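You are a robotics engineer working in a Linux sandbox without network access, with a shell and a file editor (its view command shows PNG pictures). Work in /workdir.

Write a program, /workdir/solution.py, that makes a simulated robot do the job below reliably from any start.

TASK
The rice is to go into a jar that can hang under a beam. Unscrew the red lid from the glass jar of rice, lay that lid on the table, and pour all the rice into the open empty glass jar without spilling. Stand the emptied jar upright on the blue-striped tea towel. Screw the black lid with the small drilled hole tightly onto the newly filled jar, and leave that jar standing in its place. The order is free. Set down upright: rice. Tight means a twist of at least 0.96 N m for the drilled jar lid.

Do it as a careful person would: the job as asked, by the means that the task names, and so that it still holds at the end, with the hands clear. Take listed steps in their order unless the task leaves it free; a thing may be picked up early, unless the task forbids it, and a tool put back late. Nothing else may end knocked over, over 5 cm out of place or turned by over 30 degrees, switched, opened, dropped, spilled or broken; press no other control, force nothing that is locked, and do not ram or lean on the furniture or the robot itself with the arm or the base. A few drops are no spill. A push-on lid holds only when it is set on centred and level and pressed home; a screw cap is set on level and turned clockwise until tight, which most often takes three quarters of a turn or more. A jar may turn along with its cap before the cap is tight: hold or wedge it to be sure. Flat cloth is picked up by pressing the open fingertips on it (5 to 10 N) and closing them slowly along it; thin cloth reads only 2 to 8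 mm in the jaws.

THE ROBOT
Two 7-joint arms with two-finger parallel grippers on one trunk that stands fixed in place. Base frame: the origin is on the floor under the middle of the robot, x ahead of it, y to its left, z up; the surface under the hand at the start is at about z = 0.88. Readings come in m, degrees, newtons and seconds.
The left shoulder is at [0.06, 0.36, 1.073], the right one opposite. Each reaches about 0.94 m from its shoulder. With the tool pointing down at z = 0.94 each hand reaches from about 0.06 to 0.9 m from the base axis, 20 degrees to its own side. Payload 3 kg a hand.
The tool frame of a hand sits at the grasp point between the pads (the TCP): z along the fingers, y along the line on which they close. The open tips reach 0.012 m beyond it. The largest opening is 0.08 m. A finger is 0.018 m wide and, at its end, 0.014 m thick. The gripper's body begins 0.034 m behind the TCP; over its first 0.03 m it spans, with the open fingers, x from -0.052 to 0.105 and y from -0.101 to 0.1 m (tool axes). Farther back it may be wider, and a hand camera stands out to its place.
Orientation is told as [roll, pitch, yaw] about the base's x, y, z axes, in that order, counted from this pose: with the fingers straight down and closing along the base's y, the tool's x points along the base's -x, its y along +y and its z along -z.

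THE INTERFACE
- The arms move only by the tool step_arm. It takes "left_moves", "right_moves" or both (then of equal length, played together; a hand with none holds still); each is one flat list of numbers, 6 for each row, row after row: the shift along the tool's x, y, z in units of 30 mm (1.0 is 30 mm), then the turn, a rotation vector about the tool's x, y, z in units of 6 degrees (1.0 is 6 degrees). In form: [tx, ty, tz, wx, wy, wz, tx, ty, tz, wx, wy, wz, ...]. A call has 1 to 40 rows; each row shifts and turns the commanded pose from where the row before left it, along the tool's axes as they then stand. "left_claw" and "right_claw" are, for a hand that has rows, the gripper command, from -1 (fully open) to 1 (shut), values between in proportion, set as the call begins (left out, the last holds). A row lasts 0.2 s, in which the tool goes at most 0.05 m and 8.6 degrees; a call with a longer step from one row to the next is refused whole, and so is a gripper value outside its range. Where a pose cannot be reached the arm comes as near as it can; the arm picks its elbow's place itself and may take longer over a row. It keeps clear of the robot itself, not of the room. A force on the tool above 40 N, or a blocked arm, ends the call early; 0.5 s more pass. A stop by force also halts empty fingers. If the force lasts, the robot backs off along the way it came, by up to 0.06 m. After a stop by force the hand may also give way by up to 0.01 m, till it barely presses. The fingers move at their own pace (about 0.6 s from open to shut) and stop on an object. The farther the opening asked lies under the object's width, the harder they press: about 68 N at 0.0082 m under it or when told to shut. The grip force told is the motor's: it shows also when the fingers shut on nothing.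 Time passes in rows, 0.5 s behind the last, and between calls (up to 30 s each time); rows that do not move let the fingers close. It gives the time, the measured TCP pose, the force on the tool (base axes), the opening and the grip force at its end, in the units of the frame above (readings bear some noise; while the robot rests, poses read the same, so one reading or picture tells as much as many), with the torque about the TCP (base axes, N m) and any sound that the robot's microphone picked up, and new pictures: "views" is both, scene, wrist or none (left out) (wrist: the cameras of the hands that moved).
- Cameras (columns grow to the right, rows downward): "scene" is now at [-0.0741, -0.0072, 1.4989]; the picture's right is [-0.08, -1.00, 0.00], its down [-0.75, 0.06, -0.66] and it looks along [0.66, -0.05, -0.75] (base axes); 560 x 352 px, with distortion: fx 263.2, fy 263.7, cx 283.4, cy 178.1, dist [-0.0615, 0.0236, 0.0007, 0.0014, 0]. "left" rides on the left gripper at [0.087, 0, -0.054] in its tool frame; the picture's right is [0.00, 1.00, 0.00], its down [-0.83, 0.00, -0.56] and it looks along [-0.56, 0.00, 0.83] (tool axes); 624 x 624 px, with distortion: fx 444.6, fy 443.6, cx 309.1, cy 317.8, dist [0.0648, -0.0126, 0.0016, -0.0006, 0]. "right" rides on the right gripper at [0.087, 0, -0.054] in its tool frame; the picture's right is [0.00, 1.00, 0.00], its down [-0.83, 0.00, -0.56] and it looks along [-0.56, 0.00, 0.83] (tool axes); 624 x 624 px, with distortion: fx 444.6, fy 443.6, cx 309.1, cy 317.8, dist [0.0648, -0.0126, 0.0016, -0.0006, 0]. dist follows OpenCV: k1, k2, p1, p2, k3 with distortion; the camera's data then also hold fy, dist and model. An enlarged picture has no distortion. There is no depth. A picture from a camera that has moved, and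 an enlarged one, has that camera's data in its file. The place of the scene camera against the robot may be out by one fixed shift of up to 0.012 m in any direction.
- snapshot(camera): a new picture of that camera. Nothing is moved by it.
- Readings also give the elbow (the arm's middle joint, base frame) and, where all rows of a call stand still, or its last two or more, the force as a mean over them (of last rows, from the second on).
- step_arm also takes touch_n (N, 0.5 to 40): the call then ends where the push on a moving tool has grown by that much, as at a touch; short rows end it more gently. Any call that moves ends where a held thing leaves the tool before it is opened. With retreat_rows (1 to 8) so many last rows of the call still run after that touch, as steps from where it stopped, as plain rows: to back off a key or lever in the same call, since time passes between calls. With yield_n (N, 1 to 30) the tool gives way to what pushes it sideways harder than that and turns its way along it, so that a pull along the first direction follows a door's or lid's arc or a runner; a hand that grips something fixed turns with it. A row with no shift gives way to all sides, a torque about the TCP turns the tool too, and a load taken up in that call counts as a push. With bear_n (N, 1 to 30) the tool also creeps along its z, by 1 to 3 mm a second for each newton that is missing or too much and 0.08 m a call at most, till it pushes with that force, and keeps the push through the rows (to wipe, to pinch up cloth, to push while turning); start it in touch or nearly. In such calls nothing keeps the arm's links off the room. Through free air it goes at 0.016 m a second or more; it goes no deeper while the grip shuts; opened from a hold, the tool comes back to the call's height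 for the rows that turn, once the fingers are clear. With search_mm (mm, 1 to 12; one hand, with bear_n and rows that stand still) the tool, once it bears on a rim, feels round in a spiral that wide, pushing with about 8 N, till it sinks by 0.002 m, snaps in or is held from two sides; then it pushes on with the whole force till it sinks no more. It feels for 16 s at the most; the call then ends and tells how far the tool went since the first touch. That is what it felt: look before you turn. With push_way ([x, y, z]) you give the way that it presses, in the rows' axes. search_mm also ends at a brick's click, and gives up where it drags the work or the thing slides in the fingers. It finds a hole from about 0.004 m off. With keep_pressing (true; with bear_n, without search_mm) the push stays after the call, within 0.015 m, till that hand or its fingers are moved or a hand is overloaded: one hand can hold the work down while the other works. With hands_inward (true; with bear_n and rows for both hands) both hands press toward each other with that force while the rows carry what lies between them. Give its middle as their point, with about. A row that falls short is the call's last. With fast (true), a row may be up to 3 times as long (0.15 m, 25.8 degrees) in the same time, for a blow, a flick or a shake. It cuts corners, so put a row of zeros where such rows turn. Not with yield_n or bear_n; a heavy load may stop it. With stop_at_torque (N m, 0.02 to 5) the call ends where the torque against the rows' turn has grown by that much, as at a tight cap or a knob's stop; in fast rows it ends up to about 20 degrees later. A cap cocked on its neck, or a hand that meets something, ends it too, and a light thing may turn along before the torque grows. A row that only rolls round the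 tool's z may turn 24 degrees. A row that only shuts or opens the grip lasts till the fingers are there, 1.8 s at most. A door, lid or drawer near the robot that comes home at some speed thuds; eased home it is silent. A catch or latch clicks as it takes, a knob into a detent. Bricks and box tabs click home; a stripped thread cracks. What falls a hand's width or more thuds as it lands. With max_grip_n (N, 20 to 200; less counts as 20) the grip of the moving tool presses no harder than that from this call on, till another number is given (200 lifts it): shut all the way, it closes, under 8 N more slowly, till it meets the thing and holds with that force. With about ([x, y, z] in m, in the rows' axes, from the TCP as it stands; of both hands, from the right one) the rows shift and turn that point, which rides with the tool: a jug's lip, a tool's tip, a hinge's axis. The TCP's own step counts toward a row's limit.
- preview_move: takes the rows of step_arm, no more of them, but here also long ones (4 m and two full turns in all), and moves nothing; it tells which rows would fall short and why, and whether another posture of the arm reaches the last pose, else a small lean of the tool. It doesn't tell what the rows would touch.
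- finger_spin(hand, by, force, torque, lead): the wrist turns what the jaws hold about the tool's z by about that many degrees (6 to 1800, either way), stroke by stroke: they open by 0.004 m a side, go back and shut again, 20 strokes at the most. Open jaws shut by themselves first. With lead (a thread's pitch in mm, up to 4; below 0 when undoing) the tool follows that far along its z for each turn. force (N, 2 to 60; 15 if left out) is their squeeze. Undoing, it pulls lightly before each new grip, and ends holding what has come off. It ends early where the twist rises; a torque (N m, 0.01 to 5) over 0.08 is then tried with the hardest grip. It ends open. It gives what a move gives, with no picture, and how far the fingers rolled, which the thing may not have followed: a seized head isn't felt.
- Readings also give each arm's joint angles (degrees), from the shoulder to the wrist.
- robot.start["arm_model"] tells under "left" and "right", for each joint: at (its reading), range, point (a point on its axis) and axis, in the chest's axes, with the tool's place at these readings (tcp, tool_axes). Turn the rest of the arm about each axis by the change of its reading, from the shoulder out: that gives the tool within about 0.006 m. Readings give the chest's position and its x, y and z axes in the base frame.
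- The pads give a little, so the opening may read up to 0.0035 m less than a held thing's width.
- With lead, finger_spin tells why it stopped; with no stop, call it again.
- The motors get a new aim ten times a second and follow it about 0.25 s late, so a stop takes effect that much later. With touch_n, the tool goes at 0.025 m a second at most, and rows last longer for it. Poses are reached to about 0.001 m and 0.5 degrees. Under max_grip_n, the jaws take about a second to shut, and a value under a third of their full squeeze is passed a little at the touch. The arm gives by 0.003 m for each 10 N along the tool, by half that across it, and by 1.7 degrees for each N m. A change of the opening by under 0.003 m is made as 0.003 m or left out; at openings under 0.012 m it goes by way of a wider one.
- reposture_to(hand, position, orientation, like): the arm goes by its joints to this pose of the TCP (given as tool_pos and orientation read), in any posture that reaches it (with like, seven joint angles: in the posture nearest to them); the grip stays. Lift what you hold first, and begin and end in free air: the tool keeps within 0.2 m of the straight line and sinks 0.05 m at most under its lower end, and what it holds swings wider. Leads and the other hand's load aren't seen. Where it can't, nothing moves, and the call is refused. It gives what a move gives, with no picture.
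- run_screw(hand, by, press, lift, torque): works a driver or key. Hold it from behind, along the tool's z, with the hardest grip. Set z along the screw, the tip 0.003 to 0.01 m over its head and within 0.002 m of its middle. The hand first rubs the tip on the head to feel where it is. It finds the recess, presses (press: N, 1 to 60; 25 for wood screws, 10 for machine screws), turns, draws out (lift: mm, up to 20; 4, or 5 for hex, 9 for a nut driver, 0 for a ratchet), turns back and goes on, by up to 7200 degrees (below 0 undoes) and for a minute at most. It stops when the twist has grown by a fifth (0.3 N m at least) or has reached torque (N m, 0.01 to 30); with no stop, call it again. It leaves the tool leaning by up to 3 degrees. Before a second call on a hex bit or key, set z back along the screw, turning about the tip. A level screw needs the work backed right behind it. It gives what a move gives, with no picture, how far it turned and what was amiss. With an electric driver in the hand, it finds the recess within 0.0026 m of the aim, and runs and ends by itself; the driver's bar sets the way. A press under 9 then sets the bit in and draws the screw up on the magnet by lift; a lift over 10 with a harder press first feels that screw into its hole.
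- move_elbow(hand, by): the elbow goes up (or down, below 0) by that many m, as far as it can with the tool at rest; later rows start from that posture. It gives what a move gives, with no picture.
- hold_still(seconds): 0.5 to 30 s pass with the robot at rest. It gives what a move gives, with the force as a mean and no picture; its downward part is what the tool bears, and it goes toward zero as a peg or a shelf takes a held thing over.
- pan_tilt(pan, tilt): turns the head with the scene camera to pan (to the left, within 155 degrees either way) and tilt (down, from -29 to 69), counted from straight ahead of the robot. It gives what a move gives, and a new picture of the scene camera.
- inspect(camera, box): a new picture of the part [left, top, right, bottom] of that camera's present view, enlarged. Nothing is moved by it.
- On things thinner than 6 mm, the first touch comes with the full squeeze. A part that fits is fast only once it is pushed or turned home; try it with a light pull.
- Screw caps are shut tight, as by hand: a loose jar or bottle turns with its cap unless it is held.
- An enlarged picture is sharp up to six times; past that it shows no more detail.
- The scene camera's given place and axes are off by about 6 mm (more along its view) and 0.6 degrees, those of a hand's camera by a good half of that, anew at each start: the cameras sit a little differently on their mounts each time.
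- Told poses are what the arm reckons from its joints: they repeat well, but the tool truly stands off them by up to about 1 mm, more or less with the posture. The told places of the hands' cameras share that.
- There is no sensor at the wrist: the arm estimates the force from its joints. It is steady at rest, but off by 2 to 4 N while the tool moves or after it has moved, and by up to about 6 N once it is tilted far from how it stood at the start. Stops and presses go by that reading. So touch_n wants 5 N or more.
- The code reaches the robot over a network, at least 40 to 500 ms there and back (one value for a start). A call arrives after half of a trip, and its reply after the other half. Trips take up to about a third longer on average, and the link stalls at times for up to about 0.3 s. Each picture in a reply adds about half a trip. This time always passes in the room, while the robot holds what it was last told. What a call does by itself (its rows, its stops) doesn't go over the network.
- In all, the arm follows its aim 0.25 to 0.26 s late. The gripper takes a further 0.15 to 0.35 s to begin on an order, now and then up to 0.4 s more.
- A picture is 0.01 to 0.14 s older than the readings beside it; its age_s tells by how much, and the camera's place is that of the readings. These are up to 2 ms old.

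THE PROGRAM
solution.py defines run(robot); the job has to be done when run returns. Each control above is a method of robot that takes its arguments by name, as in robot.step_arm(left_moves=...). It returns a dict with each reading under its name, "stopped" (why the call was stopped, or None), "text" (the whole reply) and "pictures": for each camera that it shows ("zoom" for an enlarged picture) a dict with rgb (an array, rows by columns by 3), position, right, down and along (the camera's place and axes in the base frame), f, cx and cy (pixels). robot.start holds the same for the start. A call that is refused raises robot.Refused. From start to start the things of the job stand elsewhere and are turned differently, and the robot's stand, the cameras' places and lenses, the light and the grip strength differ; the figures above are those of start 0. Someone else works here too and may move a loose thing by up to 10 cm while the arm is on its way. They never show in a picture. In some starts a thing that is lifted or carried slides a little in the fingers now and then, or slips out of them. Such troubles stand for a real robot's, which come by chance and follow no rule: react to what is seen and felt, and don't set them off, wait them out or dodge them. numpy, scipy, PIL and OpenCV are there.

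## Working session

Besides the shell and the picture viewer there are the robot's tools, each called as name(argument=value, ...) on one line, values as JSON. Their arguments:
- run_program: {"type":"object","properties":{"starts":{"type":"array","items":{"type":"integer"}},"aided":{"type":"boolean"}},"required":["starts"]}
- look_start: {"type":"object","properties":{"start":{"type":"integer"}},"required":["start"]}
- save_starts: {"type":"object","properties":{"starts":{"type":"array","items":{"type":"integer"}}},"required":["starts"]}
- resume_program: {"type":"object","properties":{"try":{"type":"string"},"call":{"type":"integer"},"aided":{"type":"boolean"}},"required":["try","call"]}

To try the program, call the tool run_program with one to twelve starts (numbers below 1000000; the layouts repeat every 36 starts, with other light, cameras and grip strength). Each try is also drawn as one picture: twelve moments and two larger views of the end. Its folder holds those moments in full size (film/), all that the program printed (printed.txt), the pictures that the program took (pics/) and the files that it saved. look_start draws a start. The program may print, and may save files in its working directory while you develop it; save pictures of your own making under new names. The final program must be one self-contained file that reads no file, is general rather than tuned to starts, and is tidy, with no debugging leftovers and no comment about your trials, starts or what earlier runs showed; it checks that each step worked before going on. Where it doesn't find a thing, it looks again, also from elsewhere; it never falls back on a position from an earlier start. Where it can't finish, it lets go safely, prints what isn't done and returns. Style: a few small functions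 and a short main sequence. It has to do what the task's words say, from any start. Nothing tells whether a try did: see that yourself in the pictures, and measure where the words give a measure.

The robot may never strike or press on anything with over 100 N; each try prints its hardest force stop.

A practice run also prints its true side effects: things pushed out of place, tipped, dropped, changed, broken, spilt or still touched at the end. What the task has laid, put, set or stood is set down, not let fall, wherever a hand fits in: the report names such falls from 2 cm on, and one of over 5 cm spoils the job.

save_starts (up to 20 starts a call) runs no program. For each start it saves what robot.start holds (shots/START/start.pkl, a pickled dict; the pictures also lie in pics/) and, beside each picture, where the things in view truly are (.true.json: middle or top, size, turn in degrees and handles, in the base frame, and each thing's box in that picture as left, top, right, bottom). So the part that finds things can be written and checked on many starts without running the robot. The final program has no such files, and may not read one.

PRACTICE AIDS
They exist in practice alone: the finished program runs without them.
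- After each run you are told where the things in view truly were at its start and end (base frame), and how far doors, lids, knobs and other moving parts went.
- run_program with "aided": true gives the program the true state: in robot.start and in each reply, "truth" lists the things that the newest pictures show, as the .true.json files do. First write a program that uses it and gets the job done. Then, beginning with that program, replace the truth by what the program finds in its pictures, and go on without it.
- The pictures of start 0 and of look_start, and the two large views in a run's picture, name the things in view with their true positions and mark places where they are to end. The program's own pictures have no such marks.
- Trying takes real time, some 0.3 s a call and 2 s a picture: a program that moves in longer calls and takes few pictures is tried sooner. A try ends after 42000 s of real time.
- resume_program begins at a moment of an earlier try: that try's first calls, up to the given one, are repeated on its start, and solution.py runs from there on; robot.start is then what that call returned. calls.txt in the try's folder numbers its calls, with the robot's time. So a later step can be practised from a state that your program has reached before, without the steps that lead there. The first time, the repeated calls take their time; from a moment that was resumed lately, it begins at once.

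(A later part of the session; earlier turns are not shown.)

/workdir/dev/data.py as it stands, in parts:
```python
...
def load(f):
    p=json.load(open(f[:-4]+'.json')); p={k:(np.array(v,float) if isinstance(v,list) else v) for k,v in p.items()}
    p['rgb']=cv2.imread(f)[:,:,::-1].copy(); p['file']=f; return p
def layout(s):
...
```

```bash
cd /workdir && cat dev/data.py dev/t5.py dev/t6.py dev/tile.py; nproc; python3 -c "import cv2, scipy, numpy; print(cv2.__version__, scipy.__version__, numpy.__version__)"; ls shots/0 shots/0/pics
```

```text
import pickle,json,glob,numpy as np,cv2,os
def load(f):
    p=json.load(open(f[:-4]+'.json')); p={k:(np.array(v,float) if isinstance(v,list) else v) for k,v in p.items()}
    p['rgb']=cv2.imread(f)[:,:,::-1].copy(); p['file']=f; return p
def layout(s):
    T={}
    for c in ('scene','left','right'):
        for t in json.load(open(f'/workdir/shots/{s%36}/pics/000_{c}.true.json'))['things']: T[t['name']]=t
    tw=np.array(T['tea towel']['centre'][:2]); oc=np.array(T['tea towel']['own_corners'])[:,:2]
    a=0 if abs(oc[0][0]-oc[1][0])<.02 else np.pi/4
    R=np.array([[np.cos(a),-np.sin(a)],[np.sin(a),np.cos(a)]])
    tf=lambda p:tw+(np.array(p)-[.672,.2])@R.T
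    return dict(rice=np.array(T['rice jar']['centre'][:2]),jam=np.array(T['jam jar']['centre'][:2]),lid=tf([.34,.14]),towel=tw,corners=oc,tf=tf,ang=a)
exec(open('dev/data.py').read())
def project(p,X):
    d=np.asarray(X,float)-p['position']; z=np.maximum(d@p['along'],1e-3); x=d@p['right']/z; y=d@p['down']/z
    k1,k2,p1,p2,_=p.get('dist',np.zeros(5)); r=np.minimum(x*x+y*y,3); k=1+k1*r+k2*r*r
    return np.stack([p['cx']+p['f']*(x*k+2*p1*x*y+p2*(r+2*x*x)),p['cy']+p.get('fy',p['f'])*(y*k+p1*(r+2*y*y)+2*p2*x*y)],-1).astype(np.float32)
X,Y=np.meshgrid(np.arange(1.2,.1,-.004),np.arange(.7,-1,-.004),indexing='ij'); G=np.stack([X,Y,X*0+.88],-1)
rows=[]
for s in (36,54,71):
    L=layout(s); near=np.min([np.linalg.norm(G[...,:2]-L[k],axis=-1) for k in('rice','jam','lid')],0)<.12
    row=[]
    for n in ('006_scene','008_scene','005_right'):
        p=load(f'runs/011_start{s}/pics/{n}.png'); uv=project(p,G); im=cv2.remap(cv2.medianBlur(p['rgb'],3),uv,None,1).astype(float); ok=im.sum(-1)>0
        lg=np.log(im+6); ref=np.median(lg[near&ok],0) if (near&ok).any() else np.median(lg[ok],0); d=lg-ref
        print(s,n,np.exp(ref).round())
        v=np.stack([d[...,0]-d[...,1],d[...,2]-d[...,1],d.mean(-1)/4],-1)
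        row.append(np.clip(128+v*600,0,255).astype(np.uint8)[...,::-1])
        if n!='008_scene': row.append(im[...,::-1].astype(np.uint8))
    rows.append(np.hstack(row))
cv2.imwrite('dev/v.png',cv2.resize(np.vstack(rows),None,fx=.85,fy=.85))
exec(open('dev/data.py').read())
exec(open('dev/t5.py').read().split('X,Y=')[0].split('\n',1)[1])
P='runs/003_start0/pics/'
out=[]
for f,c in ((P+'001_right.png',[.339,-.392,1.007]),(P+'006_left.png',[.226,-.087,1.005]),(P+'008_left.png',[.34,.09,.891]),('runs/010_start23/pics/119_left.png',[.355,.027,1.005])):
    p=load(f); g=np.arange(-.05,.05,.00025); X,Y=np.meshgrid(-g,-g,indexing='ij'); G=np.stack([X,Y,X*0],-1)+c
    im=cv2.remap(p['rgb'],project(p,G),None,cv2.INTER_CUBIC)[...,::-1]; im=np.clip(im*1.8,0,255).astype(np.uint8)
    for r in (.03,.035):
        for a in range(0,360,10): cv2.circle(im,(int(200+r/.00025*np.cos(np.radians(a))),int(200+r/.00025*np.sin(np.radians(a)))),0,(0,255,0),-1)
    cv2.circle(im,(200,200),1,(0,255,0),-1)
    out.append(im)
cv2.imwrite('dev/v.png',np.hstack(out))
import sys,cv2,numpy as np
# usage: tile.py out cols size files...
out,cols,sz=sys.argv[1],int(sys.argv[2]),int(sys.argv[3]); ims=[]
for f in sys.argv[4:]:
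    im=cv2.imread(f); k=sz/im.shape[1]; im=cv2.resize(im,None,fx=k,fy=k,interpolation=cv2.INTER_AREA if k<1 else cv2.INTER_CUBIC)
    cv2.putText(im,f.split('/')[-1][:-4],(4,14),0,.5,(0,255,255),1); ims.append(im)
rows=[]
for i in range(0,len(ims),cols):
    g=ims[i:i+cols]; H=max(a.shape[0] for a in g); r=np.zeros((H,sz*cols,3),np.uint8)
    for j,a in enumerate(g): r[:a.shape[0],j*sz:j*sz+a.shape[1]]=a[:,:sz]
    rows.append(r)
cv2.imwrite(out,np.vstack(rows))
2
4.12.0 1.16.1 2.3.5
shots/0:
pics
start.pkl

shots/0/pics:
000_left.json
000_left.png
000_left.true.json
000_right.json
000_right.png
000_right.true.json
000_scene.json
000_scene.png
000_scene.true.json
```

```bash
cd /workdir && python3 dev/tile.py dev/v.png 2 800 runs/011_start36/pics/006_scene.png runs/011_start36/pics/008_scene.png runs/011_start54/pics/007_zoom.png runs/011_start54/pics/009_zoom.png; cat solution.py | tail -30; python3 - <<'E'
import pickle
s=pickle.load(open('shots/0/start.pkl','rb'))
print({k:v for k,v in s.items() if k not in('pictures','text')})
import json
print(json.dumps(json.load(open('shots/0/pics/000_scene.true.json')))[:3000])
print({k:v for k,v in s['pictures']['scene'].items() if k!='rgb'})
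E
```

```text
        if q is None: continue
        _,_,P,_=A.fk(q)
        if P[3][2]<1.15 or P[4][2]<p[2]+.05: continue
        out.append((np.degrees(np.minimum(q-A.lim[:,0],A.lim[:,1]-q).min()),np.degrees(q).round(1)))
    out.sort(key=lambda a:-a[0]); return out[:1]
def repost(b,h,p,R,q=None):
    A=Arm(b.r.start,h)
    if q is None: q=best(A,p,R)[0][1]
    o=b.call('reposture_to',hand=h,position=[float(x) for x in p],orientation=[float(x) for x in R2ori(R)],like=[float(x) for x in q]); b.cmd[h]=(np.array(p),R); print('asked',q); b.show(h,'repost'); txt(o)
def txt(o):
    t=[l for l in o['text'].split('\n') if not l.startswith(('left_','right_','chest','head','truth','t:','left joints','right joints'))]
    if t: print(t)
def tr(o,*names):
    for t in o.get('truth',[]):
        if t['name'] in names: print('   ',{k:v for k,v in t.items() if k not in('size','box','foot_top_z')})
def run(robot):
    b=Bot(robot); D={'start':robot.start['pictures'],'truth':{}}
    def keep(k,o):
        for c,p in o['pictures'].items(): D[k+'_'+c]=p
        for t in o.get('truth',[]): D['truth'][t['name']]=t
    for t in robot.start['truth']: D['truth'][t['name']]=t
    for h in ('left','right'):
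        A=Arm(robot.start,h); q=np.array([-50,-30,0,112,0,98,-70.]); p,R,_,_=A.fk(np.radians(q))
        repost(b,h,p,R,q)
    for h in ('left','right'): keep('park',b.call('snapshot',camera=h))
    keep('a',b.call('pan_tilt',pan=12,tilt=46))
    keep('a',b.call('inspect',camera='scene',box=[150,88,430,264]))
    keep('b',b.call('pan_tilt',pan=-22,tilt=46))
    keep('b',b.call('inspect',camera='scene',box=[130,88,410,264]))
    pickle.dump(D,open('survey.pkl','wb'))
{'stopped': None, 't': 0.0, 'left_tool_pos': [0.4099, 0.0264, 1.3393], 'left_orientation': [0.0, 0.0, 0.0], 'left_contact_force': [0.0, 0.0, 0.0], 'left_wrist_torque': [0.0, 0.0, 0.0], 'left_width': 0.0801, 'left_grip_force': 0.2, 'left_joint angles': [36.3, -9.2, 6.4, 89.1, 1.0, 100.0, 42.8], 'left_elbow': [0.079, 0.3339, 1.398], 'right_tool_pos': [0.3637, -0.3797, 1.3385], 'right_orientation': [0.0, 0.0, 0.0], 'right_contact_force': [0.0, 0.0, 0.0], 'right_wrist_torque': [0.0, 0.0, 0.0], 'right_width': 0.0801, 'right_grip_force': 0.0, 'right_joint angles': [3.4, -39.2, -3.9, 114.6, -2.6, 104.5, -0.3], 'right_elbow': [-0.075, -0.3742, 1.3699], 'chest position': [0.0, -0.0001, 1.0728], 'chest axes': [[1.0, 0.0, 0.0], [0.0, 1.0, 0.0], [0.0, 0.0, 1.0]], 'head pan, tilt': [-4.6, 48.4], 'arm_model': {'left': {'at': [36.29, -9.16, 6.41, 89.06, 1.05, 100.02, 42.81], 'range': [[-164.0, 164.0], [-99.0, 99.0], [-164.0, 164.0], [6.0, 174.0], [-164.0, 164.0], [-33.0, 179.0], [-209.0, 119.0]], 'point': [[0.06, 0.36, 0.0], [0.06, 0.36, 0.0], [0.0194, 0.3898, 0.312], [0.0792, 0.3345, 0.325], [0.3451, 0.0863, 0.4732], [0.3451, 0.0863, 0.4732], [0.4097, 0.0264, 0.3662]], 'axis': [[0.0, 0.0, -1.0], [0.5918, 0.8061, 0.0], [0.1283, -0.0942, -0.9872], [0.6769, 0.7358, 0.0178], [-0.7226, 0.669, -0.1744], [0.6794, 0.7338, -0.0002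], [-0.0001, 0.0004, 1.0]], 'slides': [False, False, False, False, False, False, False], 'tcp': [0.4097, 0.0264, 0.2662], 'tool_axes': [[-1.0, -0.0003, -0.0001], [-0.0003, 1.0, -0.0004], [0.0001, -0.0004, -1.0]]}, 'right': {'at': [3.37, -39.2, -3.93, 114.64, -2.56, 104.47, -0.32], 'range': [[-164.0, 164.0], [-99.0, 99.0], [-164.0, 164.0], [6.0, 174.0], [-164.0, 164.0], [-33.0, 179.0], [-209.0, 119.0]], 'point': [[0.06, -0.36, 0.0], [0.06, -0.36, 0.0], [-0.1394, -0.3717, 0.2449], [-0.0754, -0.3736, 0.2969], [0.2758, -0.3793, 0.4727], [0.2758, -0.3793, 0.4727], [0.3638, -0.3797, 0.3657]], 'axis': [[0.0, 0.0, 1.0], [-0.0588, 0.9983, 0.0], [-0.6309, -0.0372, 0.7749], [-0.0057, 0.999, 0.0433], [0.9682, -0.0053, 0.25], [0.0055, 1.0, 0.0001], [0.0001, 0.0001, -1.0]], 'slides': [False, False, False, False, False, False, False], 'tcp': [0.3638, -0.3797, 0.2657], 'tool_axes': [[-1.0, -0.0001, -0.0001], [-0.0001, 1.0, 0.0001], [0.0001, 0.0001, -1.0]]}}}
{"time_s": 0.0, "things": [{"name": "rice jar", "centre": [0.339, -0.392, 0.942], "size": [0.072, 0.072, 0.125], "yaw": 103.0, "tilt": 0, "foot_top_z": [0.88, 1.005], "box": [396, 176, 436, 215]}, {"name": "jam jar", "centre": [0.226, -0.087, 0.942], "size": [0.072, 0.072, 0.125], "yaw": -48.0, "tilt": 0, "foot_top_z": [0.88, 1.005], "box": [295, 212, 329, 262]}, {"name": "tea towel", "centre": [0.672, 0.15, 0.881], "corners": [[0.847, 0.027, 0.882], [0.85, 0.27, 0.882], [0.488, 0.279, 0.882], [0.486, 0.036, 0.881]], "top_z": 0.884, "own_corners": [[0.488, 0.279, 0.882], [0.486, 0.036, 0.881], [0.847, 0.027, 0.882], [0.85, 0.27, 0.882]], "lies_open": 1.0, "box": [182, 111, 262, 180]}, {"name": "jar lid", "centre": [0.339, -0.392, 1.001], "size": [0.07, 0.07, 0.011], "yaw": 103.0, "tilt": 0, "foot_top_z": [0.996, 1.007], "box": [410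, 167, 439, 190]}, {"name": "gear slider", "centre": [0.564, -0.64, 1.133], "handles": [[0.564, -0.64, 1.134]], "moves": "slides", "axis": [0.5, 0.87, 0.0], "now": 0.0, "shut_open": [0.0, 0.01], "box": [488, 81, 494, 86]}, {"name": "drill driver chuck", "centre": [0.613, -0.555, 1.098], "moves": "turns", "axis": [0.5, 0.87, 0.0], "pivot": [0.61, -0.561, 1.098], "now": 0.0, "shut_open": [0.0, 360.0], "box": [423, 78, 461, 96]}, {"name": "drill driver direction switch", "centre": [0.568, -0.626, 1.062], "handles": [[0.568, -0.626, 1.062]], "moves": "slides", "axis": [-0.87, 0.5, 0.0], "now": 0.004, "shut_open": [-0.004, 0.004]}, {"name": "drill driver trigger", "centre": [0.58, -0.613, 1.043], "moves": "slides", "axis": [-0.5, -0.87, 0.0], "now": -0.0, "shut_open": [0.0, 0.009], "box": [458, 104, 467, 111]}, {"name": "drill driver", "centre": [0.56, -0.636, 1.017], "size": [0.227, 0.081, 0.144], "yaw": 55.0, "tilt": 90, "foot_top_z": [0.904, 1.131], "box": [436, 78, 516, 154]}]}
{'position': array([-0.0741, -0.0072,  1.4989]), 'right': array([-0.0803, -0.9968,  0.    ]), 'down': array([-0.7458,  0.0601, -0.6635]), 'along': array([ 0.6613, -0.0533, -0.7482]), 'f': 263.2, 'cx': 283.4, 'cy': 178.1, 'fy': 263.7, 'dist': array([-0.0615,  0.0236,  0.0007,  0.0014,  0.    ]), 'model': 'radial', 'age_s': 0.047}
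```

View /workdir/dev/v.png

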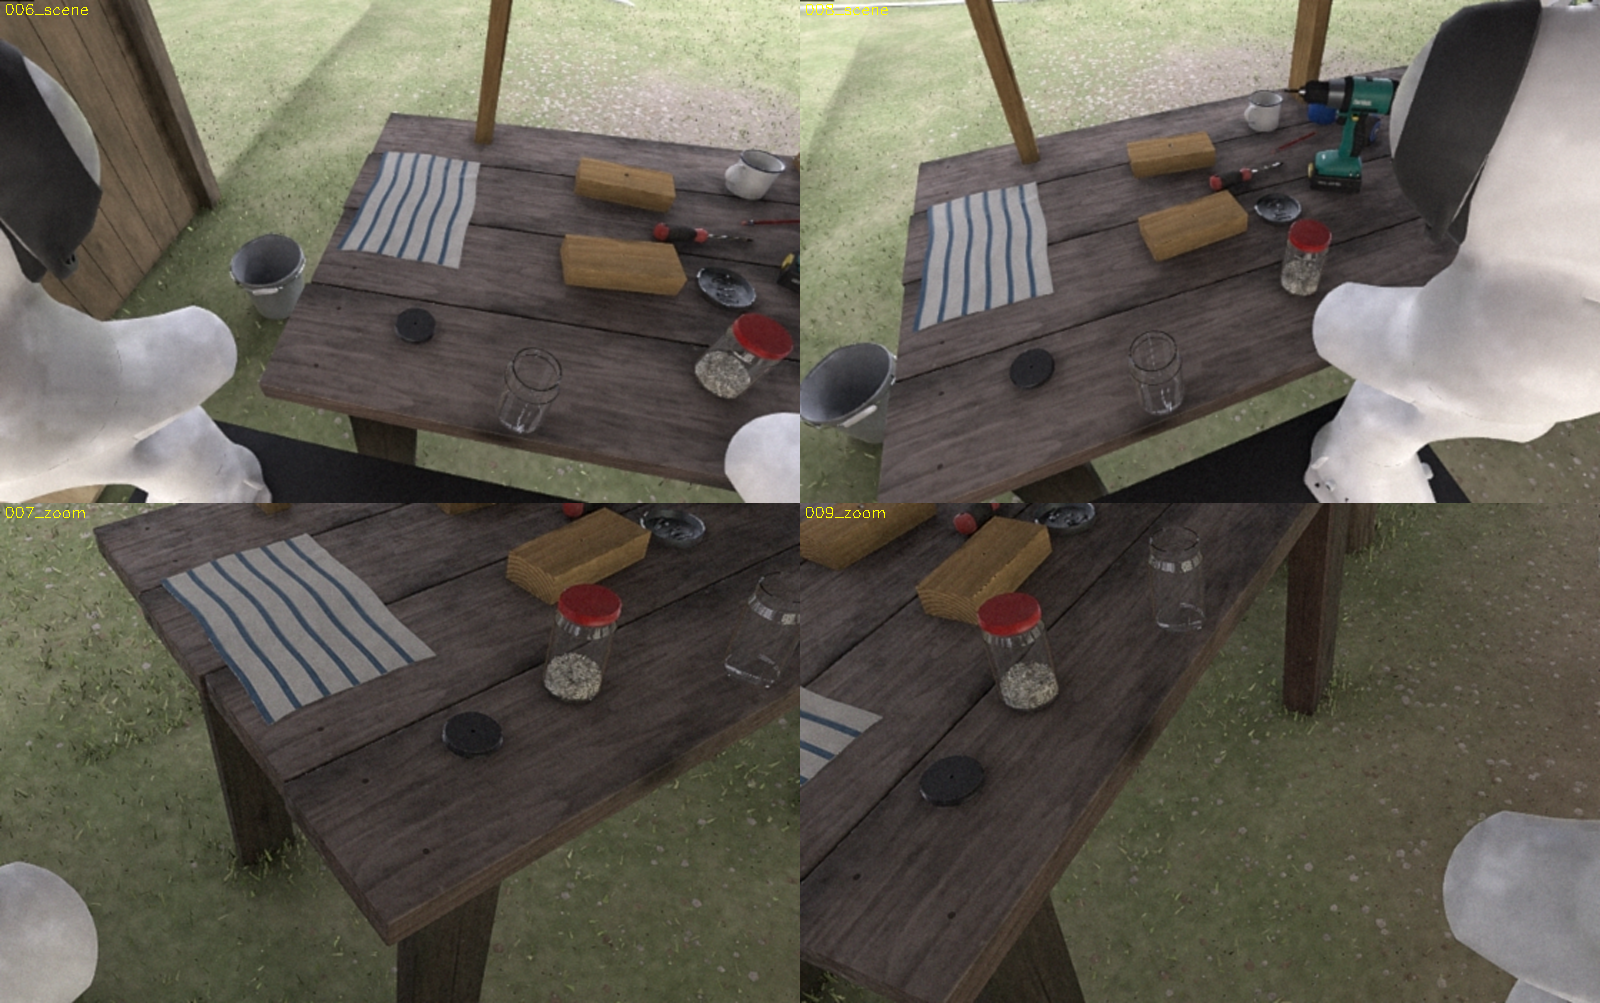

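```bash
cd /workdir && python3 - <<'E'
exec(open('dev/data.py').read())
for s in range(36):
    L=layout(s); print(s,'rice',L['rice'],'jam',L['jam'],'lid',L['lid'].round(2),'towel',L['towel'].round(2),int(np.degrees(L['ang'])),'d',np.linalg.norm(L['rice']-L['jam']).round(2))
E
grep -v "^ *$" runs/010_start23/printed.txt | cut -c1-260 | head -40
```

```text
0 rice [ 0.339 -0.392] jam [ 0.226 -0.087] lid [0.34 0.09] towel [0.67 0.15] 0 d 0.33
1 rice [ 0.361 -0.346] jam [ 0.344 -0.096] lid [0.34 0.14] towel [0.67 0.2 ] 0 d 0.25
2 rice [0.25  0.007] jam [0.432 0.014] lid [0.34 0.14] towel [0.67 0.2 ] 0 d 0.18
3 rice [ 0.701 -0.281] jam [ 0.662 -0.106] lid [0.42 0.13] towel [0.62 0.4 ] 45 d 0.18
4 rice [ 0.443 -0.045] jam [ 0.277 -0.176] lid [0.34 0.14] towel [0.67 0.2 ] 0 d 0.21
5 rice [ 0.374 -0.255] jam [ 0.419 -0.015] lid [0.34 0.19] towel [0.67 0.25] 0 d 0.24
6 rice [ 0.291 -0.147] jam [0.34  0.006] lid [0.34 0.19] towel [0.67 0.25] 0 d 0.16
7 rice [ 0.406 -0.298] jam [ 0.573 -0.011] lid [0.49 0.19] towel [0.82 0.25] 0 d 0.33
8 rice [ 0.232 -0.047] jam [0.506 0.05 ] lid [0.34 0.19] towel [0.67 0.25] 0 d 0.29
9 rice [ 0.396 -0.384] jam [0.505 0.024] lid [0.44 0.14] towel [0.77 0.2 ] 0 d 0.42
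10 rice [ 0.41  -0.223] jam [ 0.464 -0.092] lid [0.39 0.19] towel [0.72 0.25] 0 d 0.14
11 rice [ 0.425 -0.336] jam [0.416 0.036] lid [0.39 0.14] towel [0.72 0.2 ] 0 d 0.37
12 rice [ 0.383 -0.374] jam [ 0.263 -0.2  ] lid [0.34 0.14] towel [0.67 0.2 ] 0 d 0.21
13 rice [ 0.74  -0.359] jam [ 0.664 -0.059] lid [0.5  0.06] towel [0.69 0.33] 45 d 0.31
14 rice [ 0.339 -0.274] jam [0.365 0.074] lid [0.39 0.19] towel [0.72 0.25] 0 d 0.35
15 rice [ 0.279 -0.243] jam [0.346 0.009] lid [0.34 0.19] towel [0.67 0.25] 0 d 0.26
16 rice [ 0.215 -0.168] jam [ 0.425 -0.189] lid [0.34 0.14] towel [0.67 0.2 ] 0 d 0.21
17 rice [ 0.403 -0.368] jam [0.34  0.026] lid [0.34 0.14] towel [0.67 0.2 ] 0 d 0.4
18 rice [ 0.682 -0.052] jam [ 0.754 -0.274] lid [0.57 0.06] towel [0.76 0.33] 45 d 0.23
19 rice [0.291 0.006] jam [ 0.468 -0.077] lid [0.39 0.14] towel [0.72 0.2 ] 0 d 0.2
20 rice [ 0.466 -0.343] jam [ 0.494 -0.016] lid [0.39 0.14] towel [0.72 0.2 ] 0 d 0.33
21 rice [ 0.245 -0.262] jam [ 0.43  -0.161] lid [0.34 0.14] towel [0.67 0.2 ] 0 d 0.21
22 rice [ 0.29  -0.276] jam [ 0.249 -0.009] lid [0.34 0.09] towel [0.67 0.15] 0 d 0.27
23 rice [ 0.376 -0.255] jam [0.355 0.027] lid [0.34 0.14] towel [0.67 0.2 ] 0 d 0.28
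24 rice [ 0.369 -0.204] jam [0.333 0.15 ] lid [0.44 0.24] towel [0.77 0.3 ] 0 d 0.36
25 rice [ 0.298 -0.297] jam [0.518 0.094] lid [0.34 0.24] towel [0.67 0.3 ] 0 d 0.45
26 rice [ 0.252 -0.206] jam [0.382 0.126] lid [0.34 0.24] towel [0.67 0.3 ] 0 d 0.36
27 rice [ 0.356 -0.315] jam [ 0.361 -0.1  ] lid [0.34 0.24] towel [0.67 0.3 ] 0 d 0.22
28 rice [ 0.608 -0.266] jam [ 0.45  -0.067] lid [0.35 0.13] towel [0.55 0.4 ] 45 d 0.25
29 rice [ 0.461 -0.192] jam [0.375 0.03 ] lid [0.39 0.14] towel [0.72 0.2 ] 0 d 0.24
30 rice [ 0.34  -0.375] jam [ 0.456 -0.042] lid [0.34 0.09] towel [0.67 0.15] 0 d 0.35
31 rice [ 0.481 -0.011] jam [ 0.462 -0.213] lid [0.39 0.09] towel [0.72 0.15] 0 d 0.2
32 rice [ 0.51  -0.016] jam [ 0.252 -0.061] lid [0.34 0.14] towel [0.67 0.2 ] 0 d 0.26
33 rice [ 0.277 -0.182] jam [ 0.4   -0.117] lid [0.34 0.14] towel [0.67 0.2 ] 0 d 0.14
34 rice [ 0.374 -0.206] jam [0.232 0.049] lid [0.34 0.09] towel [0.67 0.15] 0 d 0.29
35 rice [0.232 0.044] jam [0.44  0.068] lid [0.34 0.14] towel [0.67 0.2 ] 0 d 0.21
STOP stopped in row 1 (right hand): the force on the tool changed by as much as was asked; the commanded pose now lies on the row's lin
 t 138.9 right [0.6307, 0.1895, 0.9378] [-13.8, 89.9, -99.0] F [3.4, 1.4, -1.0] T [-0.09, 0.23, 0.37] w 0.07 67.3 q [25.6, 50.6, 9.7, 83.8, 104.6, 65.9, 41.1]
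    {'name': 'rice jar', 'centre': [0.629, 0.193, 0.943], 'yaw': -147.0, 'tilt': 0}
STOP stopped in row 1 (left hand): the force on the tool changed by as much as was asked; the commanded pose now lies on the row's line
table 153.6 [0.3424, 0.14, 0.8929] [0.3, -0.1, -89.7] [-1.1, 0.5, 0.9] [0.13, -0.11, -0.07] 0.0796 [3.5, 2.6, 0.3] [-0.04, 0.07, 0.41]
["stopped in row 1 (left hand): the force on the tool changed by as much as was asked; the commanded pose now lies on the row's line, as far along as the tool got"]
lid 156.7 [0.3402, 0.1399, 0.8927] [0.4, -0.1, -89.7] [-1.5, 0.3, -0.1] [0.15, -0.17, -0.04] 0.0683 [3.3, 2.6, 0.2] [-0.09, 0.04, 0.42]
    {'name': 'drilled jar lid', 'centre': [0.34, 0.14, 1.122], 'yaw': -90.0, 'tilt': 0}
STOP stopped in row 4 (right hand): the force on the tool passed its limit at 40 N (the readings are from after the stop); the commande
 t 165.4 right [0.3562, 0.0233, 0.9374] [-151.7, 89.8, 133.6] F [2.1, 1.7, -0.8] T [-0.05, 0.2, 0.3] w 0.0687 67.9 q [17.1, 15.9, 11.4, 145.2, 101.2, 83.1, 18.3]
over 169.0 [0.355, 0.0269, 1.0299] [0.1, -0.2, -47.2] [-1.7, 0.3, 0.2] [-0.07, -0.08, -0.05] 0.0683 [2.3, 2.3, -0.9] [-0.04, 0.2, 0.28]
['stops so far: 1, the hardest at 40 N']
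STOP stopped in row 1 (left hand): the force on the tool changed by as much as was asked; the commanded pose now lies on the row's line
touch 171.7 [0.3549, 0.0269, 1.0116] [0.2, -0.2, -47.2] [-1.2, 1.1, 1.1] [0.09, -0.08, 0.12] 0.0683 [1.6, 3.2, 0.1] [-0.02, 0.21, 0.19]
['stops so far: 1, the hardest at 40 N', "stopped in row 1 (left hand): the force on the tool changed by as much as was asked; the commanded pose now lies on the row's line, as far along as the tool got"]
    {'name': 'jam jar', 'centre': [0.355, 0.027, 0.943], 'yaw': 4.0, 'tilt': 0}
    {'name': 'drilled jar lid', 'centre': [0.355, 0.027, 1.005], 'yaw': -47.0, 'tilt': 0}
(0, 0) 173.3 [0.3547, 0.0266, 1.0112] [0.4, -0.2, -60.8] [-2.2, 3.1, 10.3] [0.08, -0.01, -0.03] 0.0683 [1.9, 1.7, -0.1] [-0.03, 0.11, 0.04]
['stops so far: 1, the hardest at 40 N']
(0, 1) 174.5 [0.3546, 0.0265, 1.011] [0.3, -0.2, -74.9] [-2.4, 1.0, 6.4] [0.07, -0.15, -0.05] 0.0683 [1.8, 2.6, -0.1] [0.05, 0.07, 0.14]
['stops so far: 1, the hardest at 40 N']
(0, 2) 175.7 [0.3546, 0.0265, 1.0107] [0.3, -0.2, -88.9] [-3.4, 1.0, 6.2] [0.07, -0.2, -0.07] 0.0683 [1.7, 2.2, -0.2] [0.09, 0.07, 0.15]
['stops so far: 1, the hardest at 40 N']
(0, 3) 176.9 [0.3544, 0.0266, 1.0104] [0.4, -0.2, -102.8] [-3.9, 2.0, 8.1] [-0.04, -0.09, -0.03] 0.0683 [0.2, 1.2, -0.3] [0.37, 0.3, 0.32]
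['stops so far: 1, the hardest at 40 N']
    {'name': 'jam jar', 'centre': [0.354, 0.027, 0.943], 'yaw': 3.0, 'tilt': 0}
    {'name': 'drilled jar lid', 'centre': [0.354, 0.026, 1.003], 'yaw': -103.0, 'tilt': 0}
open 179.0 [0.3543, 0.0267, 1.0104] [0.4, -0.2, -102.9] [-1.7, -0.3, 1.0] [0.02, -0.12, -0.04] 0.0799 [0.0, 1.9, -0.6] [0.0, 0.02, 0.15]
['stops so far: 1, the hardest at 40 N']
shut 183.1 [0.3547, 0.0267, 1.0074] [0.0, 0.2, -47.1] [-0.2, 0.7, 1.2] [-0.13, -0.05, -0.08] 0.0683 [0.6, 1.9, -0.5] [0.01, 0.05, 0.18]
['stops so far: 1, the hardest at 40 N']
(1, 0) 184.2 [0.3547, 0.0266, 1.0071] [0.0, 0.2, -60.9] [-1.7, 1.4, 7.1] [0.13, -0.05, -0.09] 0.0683 [1.8, 1.7, -0.1] [-0.33, -0.06, 0.13]
['stops so far: 1, the hardest at 40 N']
(1, 1) 185.5 [0.3548, 0.0264, 1.0067] [0.0, 0.2, -75.0] [-1.6, 1.6, 7.5] [-0.02, 0.04, -0.09] 0.0683 [0.4, 1.6, 1.4] [-0.31, 0.0, 0.28]
['stops so far: 1, the hardest at 40 N']
(1, 2) 186.7 [0.3547, 0.0263, 1.0063] [0.0, 0.2, -89.1] [-1.6, 0.7, 6.1] [0.01, 0.08, -0.09] 0.0683 [2.6, 1.6, -1.3] [-0.29, -0.02, 0.43]
['stops so far: 1, the hardest at 40 N']
(1, 3) 187.9 [0.3545, 0.0266, 1.0061] [0.0, 0.1, -103.2] [-1.7, -2.0, 6.3] [0.04, 0.0, 0.01] 0.0683 [2.1, 2.4, -1.2] [-0.13, 0.13, 0.45]
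['stops so far: 1, the hardest at 40 N']
    {'name': 'jam jar', 'centre': [0.355, 0.026, 0.943], 'yaw': 3.0, 'tilt': 0}
```

```bash
cd /workdir && ls runs/010_start23 runs/010_start23/film runs/010_start23/pics runs/009_start23/pics | head -80; python3 dev/tile.py dev/v.png 2 760 $(ls runs/010_start23/film/* | sed -n '4p;9p') $(ls runs/011_start36/film/* | sed -n '12p') $(ls runs/011_start54/film/* | sed -n '12p')
```

```text
runs/009_start23/pics:
040_left.json
040_left.png
040_scene.json
040_scene.png
055_scene.json
055_scene.png
059_zoom.json
059_zoom.png
063_zoom.json
063_zoom.png
067_zoom.json
067_zoom.png
068_right.json
068_right.png
072_zoom.json
072_zoom.png
075_zoom.json
075_zoom.png
079_zoom.json
079_zoom.png
080_right.json
080_right.png
084_zoom.json
084_zoom.png
087_zoom.json
087_zoom.png
091_zoom.json
091_zoom.png
092_right.json
092_right.png
094_right.json
094_right.png
094_scene.json
094_scene.png

runs/010_start23:
calls.txt
film
film.png
pics
printed.txt
solution.py

runs/010_start23/film:
00_51s.png
01_62s.png
02_74s.png
03_87s.png
04_99s.png
05_113s.png
06_131s.png
07_142s.png
08_159s.png
09_169s.png
10_190s.png
11_200s.png

runs/010_start23/pics:
097_right.json
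097_right.png
097_scene.json
097_scene.png
104_right.json
104_right.png
104_scene.json
104_scene.png
109_left.json
109_left.png
113_left.json
113_left.png
119_left.json
119_left.png
121_left.json
121_left.png
121_scene.json
121_scene.png
122_right.json
122_right.png
124_right.json
```

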